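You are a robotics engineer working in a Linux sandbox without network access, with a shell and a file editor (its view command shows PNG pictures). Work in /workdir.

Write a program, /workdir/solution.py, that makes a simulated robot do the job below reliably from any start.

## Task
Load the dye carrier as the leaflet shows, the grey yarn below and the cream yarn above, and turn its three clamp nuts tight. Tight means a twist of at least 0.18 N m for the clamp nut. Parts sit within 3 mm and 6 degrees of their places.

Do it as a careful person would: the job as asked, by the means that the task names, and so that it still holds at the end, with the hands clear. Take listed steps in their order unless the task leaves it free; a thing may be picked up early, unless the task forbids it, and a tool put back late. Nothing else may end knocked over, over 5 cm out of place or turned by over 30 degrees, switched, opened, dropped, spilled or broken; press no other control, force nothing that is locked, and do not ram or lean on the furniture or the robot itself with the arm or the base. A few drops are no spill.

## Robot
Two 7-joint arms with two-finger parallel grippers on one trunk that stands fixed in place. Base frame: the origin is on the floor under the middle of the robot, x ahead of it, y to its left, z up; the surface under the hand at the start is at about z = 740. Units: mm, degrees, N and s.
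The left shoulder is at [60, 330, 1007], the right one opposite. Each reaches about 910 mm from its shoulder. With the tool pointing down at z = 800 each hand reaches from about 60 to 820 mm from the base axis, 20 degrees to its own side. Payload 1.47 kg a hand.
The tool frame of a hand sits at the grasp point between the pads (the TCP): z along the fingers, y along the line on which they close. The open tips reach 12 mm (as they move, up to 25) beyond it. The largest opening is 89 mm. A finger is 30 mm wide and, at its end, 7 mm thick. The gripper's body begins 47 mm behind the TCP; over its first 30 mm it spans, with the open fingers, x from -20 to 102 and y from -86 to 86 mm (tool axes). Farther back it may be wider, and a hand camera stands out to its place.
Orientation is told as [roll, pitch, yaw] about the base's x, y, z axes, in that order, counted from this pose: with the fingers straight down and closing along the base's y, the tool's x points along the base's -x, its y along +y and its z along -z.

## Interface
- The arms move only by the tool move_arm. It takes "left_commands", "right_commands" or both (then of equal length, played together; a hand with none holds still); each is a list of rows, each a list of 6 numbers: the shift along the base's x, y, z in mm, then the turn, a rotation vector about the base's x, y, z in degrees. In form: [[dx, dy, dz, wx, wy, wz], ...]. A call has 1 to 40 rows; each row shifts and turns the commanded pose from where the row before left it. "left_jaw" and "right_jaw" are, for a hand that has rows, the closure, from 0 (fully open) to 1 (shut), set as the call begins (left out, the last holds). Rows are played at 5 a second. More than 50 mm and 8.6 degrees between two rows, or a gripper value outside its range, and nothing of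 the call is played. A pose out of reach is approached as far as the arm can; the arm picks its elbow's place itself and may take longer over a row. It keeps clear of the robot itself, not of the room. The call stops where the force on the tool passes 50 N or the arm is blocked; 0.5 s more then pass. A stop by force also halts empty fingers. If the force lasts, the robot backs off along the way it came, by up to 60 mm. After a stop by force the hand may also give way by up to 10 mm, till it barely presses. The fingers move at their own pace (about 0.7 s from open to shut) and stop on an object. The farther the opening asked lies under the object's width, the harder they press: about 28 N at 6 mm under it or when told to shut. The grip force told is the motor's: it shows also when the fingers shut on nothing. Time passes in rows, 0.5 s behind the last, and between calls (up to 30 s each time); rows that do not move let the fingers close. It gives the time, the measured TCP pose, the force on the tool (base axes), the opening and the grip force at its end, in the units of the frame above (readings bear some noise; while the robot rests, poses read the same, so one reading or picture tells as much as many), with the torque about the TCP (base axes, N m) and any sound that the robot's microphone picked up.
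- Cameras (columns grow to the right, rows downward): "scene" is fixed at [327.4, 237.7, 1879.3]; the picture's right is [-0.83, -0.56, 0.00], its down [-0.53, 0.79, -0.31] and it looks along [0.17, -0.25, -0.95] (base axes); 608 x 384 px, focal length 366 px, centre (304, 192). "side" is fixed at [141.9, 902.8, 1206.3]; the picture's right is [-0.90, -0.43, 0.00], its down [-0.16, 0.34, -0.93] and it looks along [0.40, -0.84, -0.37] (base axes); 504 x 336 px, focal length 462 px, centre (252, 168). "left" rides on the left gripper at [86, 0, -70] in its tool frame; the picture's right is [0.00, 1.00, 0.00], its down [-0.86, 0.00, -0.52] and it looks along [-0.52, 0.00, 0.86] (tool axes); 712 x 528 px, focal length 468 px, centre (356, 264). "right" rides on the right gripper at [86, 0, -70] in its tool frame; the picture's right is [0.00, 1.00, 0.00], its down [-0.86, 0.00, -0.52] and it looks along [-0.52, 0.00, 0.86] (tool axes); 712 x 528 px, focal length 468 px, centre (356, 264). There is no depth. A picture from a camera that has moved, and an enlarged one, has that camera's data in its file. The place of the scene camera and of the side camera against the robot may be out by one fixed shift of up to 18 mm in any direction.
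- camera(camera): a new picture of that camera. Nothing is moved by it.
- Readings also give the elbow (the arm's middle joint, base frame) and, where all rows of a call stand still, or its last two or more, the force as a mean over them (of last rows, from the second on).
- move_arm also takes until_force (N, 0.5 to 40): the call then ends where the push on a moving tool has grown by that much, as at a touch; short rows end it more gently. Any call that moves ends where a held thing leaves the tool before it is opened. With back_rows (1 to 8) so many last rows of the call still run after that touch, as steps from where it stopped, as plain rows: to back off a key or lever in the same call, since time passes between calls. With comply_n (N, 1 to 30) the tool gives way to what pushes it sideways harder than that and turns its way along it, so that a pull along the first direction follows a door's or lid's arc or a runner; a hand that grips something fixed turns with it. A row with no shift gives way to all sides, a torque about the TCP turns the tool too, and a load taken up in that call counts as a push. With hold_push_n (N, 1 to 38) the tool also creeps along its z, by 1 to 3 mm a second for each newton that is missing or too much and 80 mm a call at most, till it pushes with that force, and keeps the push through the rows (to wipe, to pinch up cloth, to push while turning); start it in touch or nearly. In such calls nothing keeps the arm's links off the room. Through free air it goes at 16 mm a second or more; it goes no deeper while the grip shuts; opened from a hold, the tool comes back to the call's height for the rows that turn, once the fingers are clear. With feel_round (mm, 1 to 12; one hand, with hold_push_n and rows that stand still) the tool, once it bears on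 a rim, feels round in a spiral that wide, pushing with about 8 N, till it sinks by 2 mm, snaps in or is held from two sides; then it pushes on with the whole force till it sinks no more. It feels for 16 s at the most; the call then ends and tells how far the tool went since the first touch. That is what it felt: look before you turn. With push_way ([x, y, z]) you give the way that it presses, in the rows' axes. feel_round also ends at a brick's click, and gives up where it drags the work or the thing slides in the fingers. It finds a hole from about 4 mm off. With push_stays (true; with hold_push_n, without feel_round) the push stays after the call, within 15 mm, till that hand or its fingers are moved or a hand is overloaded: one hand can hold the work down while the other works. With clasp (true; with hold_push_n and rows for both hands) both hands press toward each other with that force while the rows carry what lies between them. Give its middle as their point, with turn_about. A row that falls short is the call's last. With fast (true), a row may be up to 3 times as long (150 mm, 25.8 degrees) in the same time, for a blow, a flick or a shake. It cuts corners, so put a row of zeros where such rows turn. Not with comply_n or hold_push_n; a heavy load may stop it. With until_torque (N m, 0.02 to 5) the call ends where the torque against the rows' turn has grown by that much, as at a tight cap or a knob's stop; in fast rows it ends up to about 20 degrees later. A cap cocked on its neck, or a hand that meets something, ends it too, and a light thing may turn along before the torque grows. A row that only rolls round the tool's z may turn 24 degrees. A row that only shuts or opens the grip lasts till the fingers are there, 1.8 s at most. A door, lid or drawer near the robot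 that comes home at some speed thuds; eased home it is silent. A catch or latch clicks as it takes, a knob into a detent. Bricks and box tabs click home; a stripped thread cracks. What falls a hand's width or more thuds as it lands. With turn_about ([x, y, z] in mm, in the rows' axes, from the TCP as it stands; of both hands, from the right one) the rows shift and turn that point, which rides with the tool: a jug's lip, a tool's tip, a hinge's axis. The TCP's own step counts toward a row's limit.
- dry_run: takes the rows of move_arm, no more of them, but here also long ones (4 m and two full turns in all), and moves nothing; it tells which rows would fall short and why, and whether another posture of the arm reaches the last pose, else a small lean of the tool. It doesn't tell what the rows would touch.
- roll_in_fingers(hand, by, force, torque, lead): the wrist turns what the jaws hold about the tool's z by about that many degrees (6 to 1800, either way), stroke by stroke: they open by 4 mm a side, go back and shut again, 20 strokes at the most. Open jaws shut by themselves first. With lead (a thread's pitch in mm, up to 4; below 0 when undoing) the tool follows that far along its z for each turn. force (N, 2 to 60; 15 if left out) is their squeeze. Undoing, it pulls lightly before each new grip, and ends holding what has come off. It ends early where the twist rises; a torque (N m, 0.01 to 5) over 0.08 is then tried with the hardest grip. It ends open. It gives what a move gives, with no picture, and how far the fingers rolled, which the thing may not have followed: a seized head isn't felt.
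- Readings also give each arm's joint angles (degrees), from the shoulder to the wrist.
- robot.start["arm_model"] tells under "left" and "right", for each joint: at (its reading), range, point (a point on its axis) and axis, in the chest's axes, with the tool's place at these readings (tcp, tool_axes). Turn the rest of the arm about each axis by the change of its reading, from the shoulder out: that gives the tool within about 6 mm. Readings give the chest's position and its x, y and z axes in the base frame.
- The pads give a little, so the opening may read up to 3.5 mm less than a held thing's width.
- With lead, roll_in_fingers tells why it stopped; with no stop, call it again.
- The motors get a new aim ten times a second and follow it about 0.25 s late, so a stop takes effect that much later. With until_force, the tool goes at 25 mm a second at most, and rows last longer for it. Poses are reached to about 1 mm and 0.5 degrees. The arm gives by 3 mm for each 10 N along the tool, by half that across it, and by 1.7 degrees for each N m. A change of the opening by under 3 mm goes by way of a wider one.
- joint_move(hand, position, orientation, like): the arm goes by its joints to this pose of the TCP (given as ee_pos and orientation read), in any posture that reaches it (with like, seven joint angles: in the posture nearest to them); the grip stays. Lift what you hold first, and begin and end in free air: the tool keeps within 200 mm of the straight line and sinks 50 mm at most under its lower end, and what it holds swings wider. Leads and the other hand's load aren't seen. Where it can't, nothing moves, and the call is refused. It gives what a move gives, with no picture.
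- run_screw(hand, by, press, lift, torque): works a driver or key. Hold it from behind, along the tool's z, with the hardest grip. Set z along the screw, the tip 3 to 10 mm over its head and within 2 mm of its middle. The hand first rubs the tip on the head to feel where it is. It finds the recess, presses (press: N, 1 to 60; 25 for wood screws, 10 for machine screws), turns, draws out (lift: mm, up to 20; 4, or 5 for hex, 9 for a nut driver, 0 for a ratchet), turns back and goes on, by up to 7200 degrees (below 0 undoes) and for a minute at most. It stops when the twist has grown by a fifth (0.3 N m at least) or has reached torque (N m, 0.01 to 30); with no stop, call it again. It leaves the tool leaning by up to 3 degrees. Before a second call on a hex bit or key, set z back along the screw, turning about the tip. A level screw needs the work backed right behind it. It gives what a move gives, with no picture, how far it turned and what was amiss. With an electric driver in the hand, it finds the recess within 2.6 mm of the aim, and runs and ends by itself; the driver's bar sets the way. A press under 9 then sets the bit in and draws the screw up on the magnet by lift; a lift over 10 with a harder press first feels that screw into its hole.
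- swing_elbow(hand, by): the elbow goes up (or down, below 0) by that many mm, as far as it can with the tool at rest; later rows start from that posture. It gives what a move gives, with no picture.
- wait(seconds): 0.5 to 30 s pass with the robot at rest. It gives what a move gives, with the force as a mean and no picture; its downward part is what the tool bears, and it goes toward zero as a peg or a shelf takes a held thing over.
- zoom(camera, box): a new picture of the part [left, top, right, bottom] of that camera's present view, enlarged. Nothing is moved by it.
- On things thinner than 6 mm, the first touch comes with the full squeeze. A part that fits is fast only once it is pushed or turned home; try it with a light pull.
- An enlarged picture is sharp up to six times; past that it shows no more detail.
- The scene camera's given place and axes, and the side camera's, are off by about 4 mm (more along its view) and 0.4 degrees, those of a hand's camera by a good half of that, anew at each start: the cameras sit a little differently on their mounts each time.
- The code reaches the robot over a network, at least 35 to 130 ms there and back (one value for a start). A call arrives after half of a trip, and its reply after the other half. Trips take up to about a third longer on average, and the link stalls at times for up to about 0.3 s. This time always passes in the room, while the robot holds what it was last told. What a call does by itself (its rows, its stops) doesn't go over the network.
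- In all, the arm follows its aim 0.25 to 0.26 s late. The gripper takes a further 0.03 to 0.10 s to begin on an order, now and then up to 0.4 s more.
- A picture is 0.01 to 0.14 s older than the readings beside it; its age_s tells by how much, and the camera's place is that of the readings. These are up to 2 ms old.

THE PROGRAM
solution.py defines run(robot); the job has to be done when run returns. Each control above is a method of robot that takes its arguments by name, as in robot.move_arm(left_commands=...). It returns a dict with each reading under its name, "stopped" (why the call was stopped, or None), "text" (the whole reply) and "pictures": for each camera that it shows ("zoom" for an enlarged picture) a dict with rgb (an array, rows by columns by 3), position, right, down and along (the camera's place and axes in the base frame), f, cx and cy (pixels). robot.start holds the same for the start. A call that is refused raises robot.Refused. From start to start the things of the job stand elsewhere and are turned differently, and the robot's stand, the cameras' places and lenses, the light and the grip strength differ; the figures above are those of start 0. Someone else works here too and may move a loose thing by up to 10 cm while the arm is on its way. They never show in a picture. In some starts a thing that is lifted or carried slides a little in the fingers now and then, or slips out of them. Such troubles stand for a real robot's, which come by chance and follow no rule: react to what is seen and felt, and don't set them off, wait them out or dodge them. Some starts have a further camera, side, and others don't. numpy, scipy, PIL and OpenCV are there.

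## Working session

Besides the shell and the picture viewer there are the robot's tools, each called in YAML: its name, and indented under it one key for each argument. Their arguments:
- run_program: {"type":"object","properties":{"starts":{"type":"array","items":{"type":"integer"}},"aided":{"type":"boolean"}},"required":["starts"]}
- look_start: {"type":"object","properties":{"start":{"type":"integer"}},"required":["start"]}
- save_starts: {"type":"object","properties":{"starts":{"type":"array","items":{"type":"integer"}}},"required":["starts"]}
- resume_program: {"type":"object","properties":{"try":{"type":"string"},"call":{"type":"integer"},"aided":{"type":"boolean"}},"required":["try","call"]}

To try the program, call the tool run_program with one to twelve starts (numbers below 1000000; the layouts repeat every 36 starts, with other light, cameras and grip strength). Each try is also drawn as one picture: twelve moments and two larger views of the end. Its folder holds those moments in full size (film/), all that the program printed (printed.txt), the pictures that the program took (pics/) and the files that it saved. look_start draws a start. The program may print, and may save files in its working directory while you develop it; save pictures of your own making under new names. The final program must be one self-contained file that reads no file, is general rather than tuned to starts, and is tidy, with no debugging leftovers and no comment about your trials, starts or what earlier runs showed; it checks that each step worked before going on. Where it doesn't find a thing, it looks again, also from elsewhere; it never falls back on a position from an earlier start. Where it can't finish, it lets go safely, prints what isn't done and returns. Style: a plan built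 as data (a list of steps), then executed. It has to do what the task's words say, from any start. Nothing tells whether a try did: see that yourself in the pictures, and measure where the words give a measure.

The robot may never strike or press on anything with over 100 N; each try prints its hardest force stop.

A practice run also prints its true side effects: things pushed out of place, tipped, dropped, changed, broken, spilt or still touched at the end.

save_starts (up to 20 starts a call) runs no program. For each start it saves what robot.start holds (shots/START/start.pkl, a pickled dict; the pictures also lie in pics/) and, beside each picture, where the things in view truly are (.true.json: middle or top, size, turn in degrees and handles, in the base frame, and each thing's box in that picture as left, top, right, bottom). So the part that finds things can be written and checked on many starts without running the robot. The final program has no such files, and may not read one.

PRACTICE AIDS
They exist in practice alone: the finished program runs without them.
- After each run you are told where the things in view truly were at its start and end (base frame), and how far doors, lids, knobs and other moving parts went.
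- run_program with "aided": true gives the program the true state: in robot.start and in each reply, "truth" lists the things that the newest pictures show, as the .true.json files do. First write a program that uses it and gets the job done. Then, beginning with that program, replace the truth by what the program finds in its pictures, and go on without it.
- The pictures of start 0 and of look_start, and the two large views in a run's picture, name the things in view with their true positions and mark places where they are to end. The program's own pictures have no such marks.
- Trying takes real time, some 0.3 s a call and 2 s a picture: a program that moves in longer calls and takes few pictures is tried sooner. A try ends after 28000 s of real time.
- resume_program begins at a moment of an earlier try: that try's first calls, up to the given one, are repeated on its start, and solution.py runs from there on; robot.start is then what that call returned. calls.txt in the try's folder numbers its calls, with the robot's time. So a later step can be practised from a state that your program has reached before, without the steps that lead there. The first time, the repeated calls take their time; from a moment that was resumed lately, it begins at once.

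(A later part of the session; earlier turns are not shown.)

```bash
cd /workdir && wc -l src/*.py && cat src/g_job.py
```

```text
  298 src/a_head.py
   77 src/b_view.py
  111 src/c_fit.py
  312 src/d_find.py
  319 src/e_hand.py
  180 src/f_plan.py
  428 src/g_job.py
 1725 total


# ---------------------------------------------------------------- the skills

PITCH = 1.5         # of the thread
SNUG = 0.14         # twist that ends the quick strokes on a nut
ENOUGH = 0.22       # least twist that is taken for tight, with a margin over the 0.18 asked for
TIGHT = 0.29        # twist at which a nut is left, unless the fingers slip first
SURVEY = (          # where the left camera looks, its facing, lean and distance; the right one mirrors it
    ((470, 420), 0, 15, 420), ((760, 420), 0, 25, 400), ((760, 100), -30, 25, 400), ((450, 70), -100, 15, 400),
    ((480, 520), -90, 0, 420), ((680, 480), -125, 0, 420), ((600, 230), 95, 0, 400))


class Job:
    """The two hands, what they know of the table, and the steps that they can do."""

    def __init__(self, robot):
        self.bench = Bench()
        self.hands = [Hand(robot, side, self.bench) for side in ('left', 'right')]
        self.active = None
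        self.lost_at = None         # where a part was last missed
        self.offered = False        # whether the present step has brought a part over its spindle
        self.screwing = False       # whether what the hand holds is a nut on its thread
        self.carrier_moved = False
        self.troubles = 0           # since a step last got done

    def use(self, hand):
        """Park the other hand before this one works."""
        if self.active not in (None, hand):
            self.active.travel(self.active.rest)
        self.active = hand
        return hand

    # looking

    def survey_views(self, hand, shift=0):
        views = []
        for (x, y), facing, lean, distance in SURVEY:
            target = np.array([x + shift, hand.sign * y + 40, TABLE])
            self.use(hand).travel(hand.drawn_in(looking(target, hand.sign * facing, lean, distance)), OPENING)
            views.append(hand.look())
        return views

    def survey(self):
        """Find the carrier and all parts, calibrating the hand cameras on them."""
        self.use(self.hands[1]).travel(self.hands[1].rest)
        views = []
        for hand in self.hands:
            views += self.survey_views(hand)
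            hand.tint[:] = np.median([view.table_tint() for view in views[-len(SURVEY):]], axis=0)
        self.bench.calibrate(views, [hand.mount for hand in self.hands])
        if np.percentile(support(self.bench.carrier, views) or 0, 50) < 0.5:
            raise Trouble('the carrier was not found')

    def views_round(self, hand, point):
        """Pictures of a place on the table from several sides."""
        views = []
        for twist, lean in ((0, 20), (-70, 5), (70, 5)):
            pose = looking(np.r_[point[:2], TABLE], hand.azimuth(point) + twist, lean, 390)
            pose = hand.aloft(pose)
            if hand.reaches(pose) and hand.clearance([pose], OPENING)[0] > 15:
                self.use(hand).travel(pose, None if hand.held else OPENING)
                views.append(hand.look())
        return views

    def nearer_hand(self, point):
        return min(self.hands, key=lambda hand: apart(hand.shoulder, point))

    def search(self, kind):
        """Look again, near where a part was missed and then everywhere, till all of a kind are known."""
        bench = self.bench
        looks = [partial(self.survey_views, hand, shift + 9 * (self.troubles % 4))
                 for shift in (-55, 35) for hand in sorted(self.hands, key=lambda hand: hand is not self.active)]
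        if self.lost_at is not None:
            looks.insert(0, partial(self.views_round, self.nearer_hand(self.lost_at), self.lost_at))
        for look in looks:
            if bench.lacks(kind) and (views := look()):
                bench.update(views)
                if bench.lacks(kind):
                    bench.discover(kind, views)

    def review(self, part):
        """Look afresh at a part and at what stands round it."""
        bench = self.bench
        if views := self.views_round(self.nearer_hand(part.top), part.top):
            for other in [other for other in bench.parts if apart(other.top, part.top) < 90]:
                bench.confirm(other, views)
            bench.update(views)

    def find_carrier(self):
        bench = self.bench
        hand = self.active if self.active.held else self.nearer_hand(bench.carrier.pivot)
        views = self.views_round(hand, bench.carrier.pivot)
        if not views:
            raise Trouble('the carrier cannot be looked at')
        bench.carrier = find_plate(views, bench.carrier)
        self.check_carrier(views)
        bench.update(views)
        self.carrier_moved = False

    def check_carrier(self, views, hiding=()):
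        trust, carrier = fitted(self.bench.carrier, views, STANDING, (5, 2.5, 1.5), [*self.bench.parts, *hiding])
        if trust < 0.5:
            self.carrier_moved = True
            raise Trouble('the carrier is not where it was')
        self.bench.carrier = carrier

    def check_load(self, hand):
        """Look whether the part still sits in the fingers as it did. Returns the picture."""
        hand.check_grip()
        view, held = hand.look(), hand.held
        close = [view.from_tool()]
        same = fitted(held, close, GRIPPED, (1.5, 1))
        slid = same
        if same.trust < 0.78:
            starts = product((-6, 0, 6), (0, 7), (0, -14, 14, -30, 30))
            fits = [fitted(held.moved(np.array([x, 0, z]), (0, pitch, 0)), close, SLIDING, (4, 2, 1)) for x, z, pitch in starts]
            slid = max(fits, key=lambda found: found.trust - angle_between(found.body.axis, held.axis) / 400)
        trust, hand.held = slid if slid.trust > max(same.trust + 0.1, 0.6) else same
        if trust < 0.5:
            raise Trouble(f'the {held.kind.name} is not seen in the fingers')
        if angle_between(hand.held.axis, held.axis) > 4 or np.linalg.norm(hand.held.top - held.top) > 4:
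            raise Trouble(f'the {held.kind.name} has slid in the fingers')
        view.held = hand.load
        return view

    def on_spindle(self, views, kind, spindle, rises=(0,)):
        """The part of a kind that the pictures show on a spindle, about so far over its place; or None."""
        carrier = self.bench.carrier
        seated = carrier.seated(spindle, LAYERS.index(kind))
        trust, part = likeliest(fitted(seated.moved(rise * UP), views, THREADED, (3, 1.5), [carrier]) for rise in rises)
        return part if trust > 0.5 and looks_right(part, views, loose=False) else None

    def is_seated(self, views, kind, spindle):
        part = self.on_spindle(views, kind, spindle)
        return part is not None and abs(part.top[2] - self.bench.carrier.seated(spindle, LAYERS.index(kind)).top[2]) < 4

    def spindle_views(self, spindle):
        """Pictures of a spindle from two sides, in which the carrier has been found again."""
        tip = self.bench.carrier.tip(spindle)
        hand, views = self.use(self.nearer_hand(tip)), []
        for twist in (-50, 50):
            pose = posed(tip + 70 * UP, hand.azimuth(tip) + twist)
            hand.travel(hand.drawn_in(pose), OPENING)
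            views.append(hand.look())
        self.check_carrier(views)
        return views

    # handling

    def pick(self, grasp, treat_as=None):
        """Look at a part from close by, take it and lift it a little."""
        hand, part, bench = self.use(grasp.hand), grasp.part, self.bench
        width = 2 * grasp.held.kind.radius
        bench.tried.append((part.top, grasp.facing))
        hand.travel(hand.aloft(hover(holding(grasp.held, part, grasp.facing))), OPENING)
        views = [hand.look()]
        bench.update(views)
        for closer in (True, False):
            self.lost_at = part.top
            if not (part := bench.confirm(part, views)):
                raise Trouble(f'a {grasp.part.kind.name} is not where it was')
            pose = holding(grasp.held, part, grasp.facing)
            lift = hand.floor_lift([pose], width)[0]
            if grasp_room(hand, part, [pose], width)[0] < 0.5 or lift > max(3, 0.45 * part.kind.bite) and not closer:
                raise Trouble(f'there is no room for the fingers beside a {part.kind.name}')
            if closer:
                if hand.feel_to(hover(pose), 8):
                    raise Trouble('the hand met something on its way down')
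                views.append(hand.look())
        pose = pose.raised(lift)
        above = pose.raised(part.kind.bite + 5)
        hand.grip(width + SLACK)
        if hand.feel_to(above, 8):
            raise Trouble('the hand met something on its way down')
        hand.settle(above, 0.8)
        if not hand.feel_to(hand.aim.shifted(pose.tcp - above.tcp), 5):
            hand.settle(pose, 0.8)
        elif np.linalg.norm(hand.pose.tcp - pose.tcp) > 3:
            raise Trouble(f'the fingers met something beside a {part.kind.name}')
        held = hand.pose.inside(part)
        hand.take(treat_as or held.moved(np.array([0, -held.middle[1], 0])))
        del bench.trust[part]
        hand.move(hand.line(hand.aim, hover(pose), 12))

    def put_down(self, hand, spot):
        """Set the load on a free, level place."""
        if not (down := best_grasp(hand, spot, hand.held)):
            raise Trouble('the place for putting down cannot be reached')
        pose = holding(hand.held, spot, down.facing)
        hand.travel(hand.aloft(pose))
        if not hand.feel_to(pose.shifted(-25 * UP), 4) or hand.pose.tcp[2] > pose.tcp[2] + 25:
            raise Trouble('the part did not come down on the table')
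        if spot.kind in LAYERS:
            self.bench.trust[spot] = 0.8
        self.lost_at = spot.top
        hand.let_go()

    def put_aside(self, hand):
        """Set the load on the nearest place that will do."""
        spots = sorted(free_spots(self.bench, hand.held.kind), key=lambda spot: apart(spot.top, hand.aim.tcp))
        spot = next((spot for spot in spots if (down := best_grasp(hand, spot, hand.held)) and down.cost < 8), None)
        if not spot:
            raise Trouble('there is no free place on the table')
        self.put_down(hand, spot)

    def stand_up(self, part):
        """Swing a fallen part most of a right angle toward the upright and let it tip the rest of the way."""
        grasp, lean = righting_grasp(self.hands, part)
        self.pick(grasp, treat_as=in_fingers(grasp.held.kind, lean))
        self.put_aside(grasp.hand)

    def fetch(self, kind, spindle):
        """Get a part into a hand that can take it to the spindle."""
        spindles = [s for s, load in enumerate(self.bench.carrier.loads) if load <= LAYERS.index(kind) and s >= spindle]
        self.search(kind)
        if not self.bench.loose(kind):
            raise Trouble(f'no {kind.name} is seen')
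        if not (parts := [part for part in self.bench.loose(kind) if not part.fallen]):
            self.stand_up(self.bench.loose(kind)[0])
            raise Trouble(f'a {kind.name} had fallen over')
        if not (grasp := direct_grasp(self.hands, parts, spindles)):
            if not (way := relay(self.hands, parts, spindle)):
                self.review(parts[self.troubles % len(parts)])
                raise Trouble(f'no {kind.name} can be reached')
            first, spot = way
            self.pick(first)
            first.hand.rise()
            self.check_load(first.hand)
            self.put_down(first.hand, spot)
            grasp = direct_grasp(self.hands, [spot], [spindle])
        self.pick(grasp)
        return grasp.hand

    def bring_over(self, hand, spindle):
        """Bring the load just over a spindle's tip. Returns how far the hand can follow it down."""
        bench = self.bench
        if not (placing := best_placing(hand, hand.held, spindle)):
            self.put_aside(hand)
            raise Trouble('the spindle cannot be reached with this grip')
        _, facing, depth = placing
        hand.travel(hand.drawn_in(peek_pose(hand.held, bench.carrier, spindle, facing)))
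        views = [self.check_load(hand)]
        self.check_carrier(views)
        self.offered = True
        pose = over_tip(hand.held, bench.carrier, spindle, facing, 15)
        hand.move(hand.line(hand.aim, pose, 12) + [pose])
        views.append(self.check_load(hand))
        self.check_carrier(views)
        pose = over_tip(hand.held, bench.carrier, spindle, facing, 6)
        hand.move(hand.line(hand.aim, pose, 5) + [pose])
        hand.settle(pose, 0.35)
        return depth

    def slide_down(self, hand, spindle, depth):
        """Lower the load along a spindle, feeling for the way where it catches on the tip."""
        def sunk():
            return self.bench.carrier.tip(spindle)[2] - hand.load.foot[2]

        for _ in range(3):
            if sunk() < depth - 5 and hand.feel_to(hand.aim.shifted((sunk() - depth) * UP), 9, comply_n=2) and sunk() < 20:
                hand.feel_round(5)
        if sunk() < 20:
            raise Trouble(f'the {hand.held.kind.name} does not go on the spindle')

    def stroke(self, hand, spindle):
        """Turn the nut in the fingers clockwise as far as the hand can. Returns how far it went, and if the twist rose."""
        start, sweep = turning_arc(hand, hand.held, spindle)
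        nut, facing = hand.aim.carry(hand.held), hand.aim.facing
        left = sweep - ((start - facing + 30) % 360 - 30)
        angles = np.linspace(0, left, int(abs(left) / 8) + 2)[1:]
        stopped = hand.play([holding(hand.held, nut.moved(-PITCH * a / 360 * UP), facing - a) for a in angles],
                            until_torque=SNUG)
        hand.check_grip()
        return (facing - hand.aim.facing + 10) % 360 - 10, bool(stopped)

    def regrip(self, hand, spindle, top):
        """Open the fingers round a nut whose top is at a height, go back to where a stroke begins and close them."""
        held, hand.held = hand.held, None
        hand.grip(2 * NUT.radius + SLACK)
        start, _ = turning_arc(hand, held, spindle)
        nut = Part(NUT, np.r_[self.bench.carrier.tip(spindle)[:2], top])
        back = (start - hand.aim.facing + 30) % 360 - 30
        poses = [holding(held, nut, start - a) for a in np.linspace(back, 0, int(abs(back) / 8) + 2)[1:]]
        hand.move(poses + poses[-1:])
        hand.settle(poses[-1], 0.6)
        hand.take(held)

    def pull_tight(self, hand):
        """Turn the nut on in small steps, never back, till it bears the twist. True if it does."""
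        nut, facing, twists = hand.aim.carry(hand.held), hand.aim.facing, []
        for angle in range(3, 58, 3):
            hand.move([holding(hand.held, nut, facing - angle)])
            twists.append(hand.twist_on(nut.top))
            if len(twists) > 2 and np.mean(twists[-3:]) > TIGHT:
                return True
        return np.mean(twists[-5:]) > ENOUGH

    def recover(self):
        """After trouble: see whether the hand still has its load, take it up out of the way and look."""
        hand = self.active
        if hand.held:
            hand.grip(0)
            if not hand.has_load():
                hand.held, self.lost_at = None, hand.pose.tcp
        if not hand.held or self.screwing:
            hand.held, self.screwing = None, False
            hand.grip(min(max(hand.gap + 10, 45), OPENING))
        hand.rise(10)
        if self.carrier_moved:
            self.find_carrier()
        elif hand.held and (self.troubles % 3 == 0 or hand.held.kind not in LAYERS):
            self.put_aside(hand)
        elif self.bench.carrier and not hand.held:
            hand.grip(OPENING)
            self.bench.update([hand.look()])

    # the steps

    def load(self, kind, spindle):
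        """Put a seat, a package or a spacer on a spindle."""
        if self.active.held or not (self.offered and self.is_seated(self.spindle_views(spindle), kind, spindle)):
            hand = self.active if self.active.held else self.fetch(kind, spindle)
            self.slide_down(hand, spindle, self.bring_over(hand, spindle))
            hand.let_go()
            if not self.is_seated([hand.look()], kind, spindle):
                raise Trouble(f'the {kind.name} is not seen on its spindle')
        self.bench.carrier.loads[spindle] += 1
        self.offered = False

    def start_nut(self, spindle):
        """Put a nut on a spindle and turn it till its thread holds."""
        if self.active.held or not (self.offered and self.on_spindle(self.spindle_views(spindle), NUT, spindle, (0, 4, 8))):
            hand = self.active if self.active.held else self.fetch(NUT, spindle)
            self.bring_over(hand, spindle)
            hand.feel_to(hand.aim.shifted(-12 * UP), 4)
            hand.feel_round(4)
            top, turned = hand.load.top[2], 0
            self.screwing = True
            while (turned := turned + self.stroke(hand, spindle)[0] + 5) < 400:
                self.regrip(hand, spindle, top - PITCH * turned / 360)
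            hand.let_go()
            self.screwing = False
            if not self.on_spindle([hand.look()], NUT, spindle, (0, 4, 8)):
                raise Trouble('the clamp nut is not seen on its spindle')
        self.offered = False

    def tighten(self, spindle):
        """Run a nut down and turn it tight."""
        bench = self.bench
        hand, held = nut_grip(self.hands, spindle)
        start, _ = turning_arc(hand, held, spindle)
        seated = bench.carrier.seated(spindle, LAYERS.index(NUT))
        self.use(hand).travel(hand.aloft(holding(held, seated.moved(30 * UP), start)), 2 * NUT.radius + SLACK)
        views = [hand.look()]
        self.check_carrier(views, [seated.moved(4 * UP)])
        if not (nut := self.on_spindle(views, NUT, spindle, (0, 4, 8))):
            self.offered = True
            self.start_nut(spindle)
            raise Trouble('the clamp nut was not seen on its spindle')
        top = max(nut.top[2], seated.top[2])
        pose = holding(held, Part(NUT, np.r_[bench.carrier.tip(spindle)[:2], top]), start)
        if hand.feel_to(pose, 6):
            raise Trouble('the fingers met something beside a clamp nut')
        hand.settle(pose, 0.6)
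        hand.take(held)
        self.screwing, total = True, 0
        while total < 2600:
            turned, snug = self.stroke(hand, spindle)
            top, total = max(top - PITCH * turned / 360, seated.top[2]), total + max(turned, 100)
            self.regrip(hand, spindle, top)
            if snug and self.pull_tight(hand):
                break
        else:
            raise Trouble('the clamp nut does not get tight')
        hand.let_go()
        self.screwing = False
        if not self.is_seated([hand.look()], NUT, spindle):
            raise Trouble('the clamp nut has not come down on the yarn')
        bench.carrier.loads[spindle] = len(LAYERS)

    def withdraw(self):
        """Put down what is still held and take the hands away."""
        if self.active.held:
            self.put_aside(self.active)
        self.active.travel(self.active.rest, OPENING)


# ---------------------------------------------------------------- the plan

class Step(NamedTuple):
    what: str
    skill: object
    arguments: tuple = ()


PLAN = [Step('find the carrier and the parts', Job.survey),
        *(Step(f'put a {kind.name} on spindle {spindle + 1}', Job.load, (kind, spindle))
          for kind in (SEAT, GREY, SPACER, CREAM) for spindle in range(len(SPINDLES))),
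        *(step for spindle in range(len(SPINDLES)) for step in (
            Step(f'put a clamp nut on spindle {spindle + 1}', Job.start_nut, (spindle,)),
            Step(f'turn the nut on spindle {spindle + 1} tight', Job.tighten, (spindle,))))]
LEAVE = Step('take the hands away', Job.withdraw)
TRIES = 12


def attempt(job, step, refused):
    """Do a step, recovering from trouble and trying again. True if it got done."""
    for _ in range(TRIES):
        try:
            if job.troubles:
                job.recover()
            step.skill(job, *step.arguments)
            job.troubles = 0
            return True
        except (Trouble, refused) as trouble:
            job.troubles += 1
            print(f'Trouble with "{step.what}": {str(trouble)[:90]}')
    return False


def run(robot):
    job, to_do = Job(robot), list(PLAN)
    while to_do and attempt(job, to_do[0], robot.Refused):
        to_do.pop(0)
    if not attempt(job, LEAVE, robot.Refused):
        to_do.append(LEAVE)
    print('Not done: ' + '; '.join(step.what for step in to_do) if to_do else 'Done.')
```

```bash
cd /workdir && cat src/f_plan.py && cat x_lay.py
```

```text
# ---------------------------------------------------------------- choosing hands, grips and ways

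LEANS = (0, 8, 16, 24, 32, 40)      # of the tool against a part's axis; leaning adds reach
SWINGS = ((50, -28), (35, -28), (-15, 55), (0, 55))     # leans at which a fallen part is taken and put down
HOVER = TABLE + 98                  # height of the TCP for the last look at a part
LEAST_SWEEP = 64                    # the shortest stroke on a nut that is of use
PEEK = 45.0                         # step aside from which the camera sees a spindle past the load


class Grasp(NamedTuple):
    cost: float
    hand: Hand
    part: Part
    held: Part      # the part in the tool frame
    facing: float


def in_fingers(kind, lean):
    """Where a part sits in the tool frame when the lowest corner of the pads has its bite on it."""
    axis = np.array([np.sin(np.radians(lean)), 0, -np.cos(np.radians(lean))])
    tip = tip_reach(2 * kind.radius)
    crossing = np.array([-0.3 * min(lean, 20), 0, tip])
    corner = np.array([-11.5, 0, tip - 3.5]) - 3.5 * axis
    return Part(kind, crossing + axis * (kind.bite + (corner - crossing) @ axis), axis)


def by_the_waist(kind, lean):
    """Where a fallen part sits in the tool frame when the pads have it by its widest place."""
    wide = replace(kind, name=f'fallen {kind.name}', radius=max(kind.radius, kind.flange))
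    axis = in_fingers(kind, lean).axis
    waist = kind.height - FLANGE / 2 if kind.flange else kind.height / 2
    return Part(wide, (tip_reach(2 * wide.radius) - 9) * UP + waist * axis, axis)


def hover(pose):
    return pose.raised(max((HOVER - pose.tcp[2]) / pose.exit[2], 30))


def strain(hand, pose):
    """A cost for being near the end of the arm's reach or twist, or under the other arm."""
    return (max(hand.stretch(pose) - 610, 0) + max(-hand.sign * pose.tcp[1] - 220, 0)) / 12 + (hand.twist(pose) / 130) ** 4


def grasp_room(hand, part, poses, width):
    """The least room beside a part for open fingers that come down to each of the poses."""
    return np.min([hand.clearance([pose.raised(rise) for pose in poses], width + SLACK, part)
                   for rise in (0, 25, 60, 110)], axis=0)


def best_grasp(hand, part, held):
    """The best way to have the hand round a part on the table with a given hold on it, or None."""
    poses = {facing: holding(held, part, facing) for facing in range(0, 360, 12)}
    poses = {facing: pose for facing, pose in poses.items() if hand.reaches(pose) and hand.reaches(hover(pose))}
    if not poses:
        return None
    width = 2 * held.kind.radius
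    rooms = grasp_room(hand, part, list(poses.values()), width)
    lifts = np.transpose([hand.floor_lift(list(poses.values()), width, margin) for margin in (0, 3, 7)])
    tried = [facing for place, facing in hand.bench.tried if apart(place, part.top) < 15]
    grasps = []
    for (facing, pose), room, lift in zip(poses.items(), rooms, lifts):
        if room > 2 and lift[0] < part.kind.bite - 3:
            repeats = sum(abs(wrapped(2 * (facing - before))) < 50 for before in tried)
            cost = 40 / min(room, 20) + lift[0] ** 2 / 3 + lift.mean() + 12 * repeats + strain(hand, pose)
            grasps.append(Grasp(cost, hand, part, held.moved(-lift[0] * pose.exit @ pose.axes), facing))
    return min(grasps, key=lambda grasp: grasp.cost, default=None)


def over_tip(held, carrier, spindle, facing, height):
    """The pose that has the underside of the load so far over a spindle's tip."""
    return holding(held, Part(held.kind, carrier.tip(spindle) + (height + held.kind.height) * UP), facing)


def peek_pose(held, carrier, spindle, facing):
    return over_tip(held, carrier, spindle, facing, ALOFT - TABLE - TIP).shifted(-PEEK * heading(facing))


def turning_arc(hand, held, spindle):
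    """The facing at which a stroke on a nut begins and how far it can go clockwise."""
    carrier = hand.bench.carrier
    facings = hand.azimuth(carrier.tip(spindle)) + np.arange(140, -141, -8)
    low, high = ([over_tip(held, carrier, spindle, facing, height) for facing in facings] for height in (-8, 6))
    free = hand.clearance(low, 2 * NUT.radius + SLACK) > 2
    best, start = (0, 0), None
    for facing, is_free, a, b in zip(facings, free, low, high):
        start = (facing if start is None else start) if is_free and hand.reaches(a) and hand.reaches(b) else None
        if start is not None and start - facing > best[1]:
            best = (start, start - facing)
    return best


def best_placing(hand, held, spindle):
    """Cost, facing and depth below the tip for putting a held part on a spindle, or None."""
    carrier, kind = hand.bench.carrier, held.kind

    def reachable(facing):
        return hand.reaches(over_tip(held, carrier, spindle, facing, 15)) and \
            hand.stretch(peek_pose(held, carrier, spindle, facing)) < STRETCH[1] + 15

    if kind is NUT:
        start, sweep = turning_arc(hand, held, spindle)
        facing = next((f for f in np.arange(start, start - sweep + 55, -8) if reachable(f)), None)
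        return None if facing is None else (800 / sweep, facing, 0.0)
    full = carrier.tip(spindle)[2] - carrier.seated(spindle, LAYERS.index(kind)).foot[2]
    depths = np.r_[np.arange(0, full - 3, 3), full - 1.5]
    options = []
    for facing in filter(reachable, range(0, 360, 15)):
        poses = [over_tip(held, carrier, spindle, facing, -depth) for depth in depths]
        count = np.logical_and.accumulate(hand.clearance(poses, 2 * kind.radius + SLACK) > 2.5).sum()
        if count and depths[count - 1] > 30:
            options.append(((full - depths[count - 1]) / 8 + strain(hand, poses[0]), facing, depths[count - 1]))
    return min(options, default=None)


def direct_grasp(hands, parts, spindles):
    """The grasp with which one hand takes a part to the first of the spindles, leaving the others their best parts.

    None if that part has to be put down nearer first."""
    best = {}
    for hand, lean in product(hands, LEANS):
        held = in_fingers(parts[0].kind, lean)
        grasps = [grasp for part in parts if (grasp := best_grasp(hand, part, held))]
        placings = {spindle: best_placing(hand, held, spindle) for spindle in spindles if grasps}
        for grasp, spindle in product(grasps, spindles):
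            cost = grasp.cost + placings[spindle][0] + lean / 4 if placings[spindle] else np.inf
            if cost < (best[grasp.part, spindle].cost if (grasp.part, spindle) in best else np.inf):
                best[grasp.part, spindle] = grasp._replace(cost=cost)
    order = min(permutations(parts), key=lambda order: sum(
        best[pair].cost if pair in best else 40 + (pair[1] == spindles[0]) for pair in zip(order, spindles)))
    return best.get((order[0], spindles[0]))


def free_spots(bench, kind):
    """Parts of a kind as they would stand on level, free places of the table."""
    known = np.array([bench.carrier.pivot] + [mat.middle for mat in bench.mats])
    points = grid((known[:, 0].min() - 110, 760, -420, 560), 22, TABLE + MAT).reshape(-1, 3)
    floors = bench.floor(points[:, None] + (kind.radius + 18) * RING[::3])
    rooms = np.min([solid.distance(points) for solid in bench.solids()], axis=0) - kind.radius
    return [Part(kind, np.r_[point[:2], floor[0] + kind.height])
            for point, floor, room in zip(points, floors, rooms) if not np.ptp(floor) and room > 30]


def relay(hands, parts, spindle):
    """A grasp of one of the parts and a place to put it from which a hand can take it on to a spindle, or None."""
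    kind = parts[0].kind
    spots = free_spots(hands[0].bench, kind)
    grasps = [grasp._replace(cost=grasp.cost + lean / 4) for hand, part, lean in product(hands, parts, LEANS)
              if (grasp := best_grasp(hand, part, in_fingers(kind, lean)))]
    tip = hands[0].bench.carrier.tip(spindle)
    taker = min(hands, key=lambda hand: apart(hand.shoulder, tip))
    for grasp in sorted(grasps, key=lambda grasp: grasp.cost)[:4]:
        def awkwardness(spot):
            return sum(max(abs(apart(hand.shoulder, spot.top) - 540), 110) for hand in (grasp.hand, taker)) \
                + apart(spot.top, tip) / 10
        for spot in sorted(spots, key=awkwardness)[:30:2]:
            if (down := best_grasp(grasp.hand, spot, grasp.held)) and down.cost < 8 \
                    and (onward := direct_grasp(hands, [spot], [spindle])) and onward.cost < 25:
                return grasp, spot
    return None


def righting_grasp(hands, part):
    """The best grasp of a fallen part and the lean at which the hand then has it about a right angle further up."""
    options = [(grasp, last) for hand, (first, last), sense in product(hands, SWINGS, (-1, 1))
               if (sense * (last - first) > 0 or not part.kind.flange)
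               and (grasp := best_grasp(hand, part, by_the_waist(part.kind, first + sense * part.tilt)))]
    if not options:
        raise Trouble(f'a fallen {part.kind.name} cannot be reached')
    return min(options, key=lambda option: option[0].cost)


def nut_grip(hands, spindle):
    """The hand and the hold that give long strokes on a spindle's nut."""
    options = [(min(sweep, 200) - 5 * lean, hand, held) for hand, lean in product(hands, LEANS)
               if (sweep := turning_arc(hand, held := in_fingers(NUT, lean), spindle)[1]) >= LEAST_SWEEP]
    if not options:
        raise Trouble('no hand can turn the clamp nut')
    return max(options, key=lambda option: option[0])[1:]

# ---- development: lay parts down on purpose, then go on
def _lay(self, kind, times):
    part = max(self.bench.loose(kind), key=lambda p: -min(apart(h.shoulder, p.top) for h in self.hands) - 10 * p.tilt)
    for _ in range(times):
        flipped = replace(part, top=part.foot, axis=-part.axis)
        opts = [(g, last) for hand, (first, last), sense in product(self.hands, ((50, -30), (-15, 58)), (1, -1))
                if (not part.tilt or sense * (last - first) < 0)
                and (g := best_grasp(hand, part, in_fingers(kind, first) if not part.tilt else by_the_waist(kind, first + sense * part.tilt)))]
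        g, last = min(opts, key=lambda o: o[0].cost)
        wide = replace(g.held.kind, name='laid')
        self.pick(g, treat_as=in_fingers(wide, last)); self.put_aside(g.hand)
        n = set(self.bench.parts); self.search(kind)
        part = next(p for p in self.bench.loose(kind) if p not in n)
        _say('LAID', _fmt(part), part.tilt); print('laid', _fmt(part), part.tilt)
def _up(self, kind):
    for _ in range(4):
        self.search(kind)
        fallen = [p for p in self.bench.loose(kind) if p.fallen]
        print(kind.name, [p.tilt for p in self.bench.loose(kind)])
        if not fallen: return
        self.stand_up(fallen[0])
_wrap(Bench, 'discover', True, lambda o, b, k, v: _say('   known', _fmt(b.loose(k))))
_wrap(Job, 'stand_up')
PLAN = PLAN[:1] + [s for k, n in ((GREY, 1), (NUT, 2), (CREAM, 1)) for s in (Step('lay', _lay, (k, n)), Step('up', _up, (k,)))]
TRIES = 3
```

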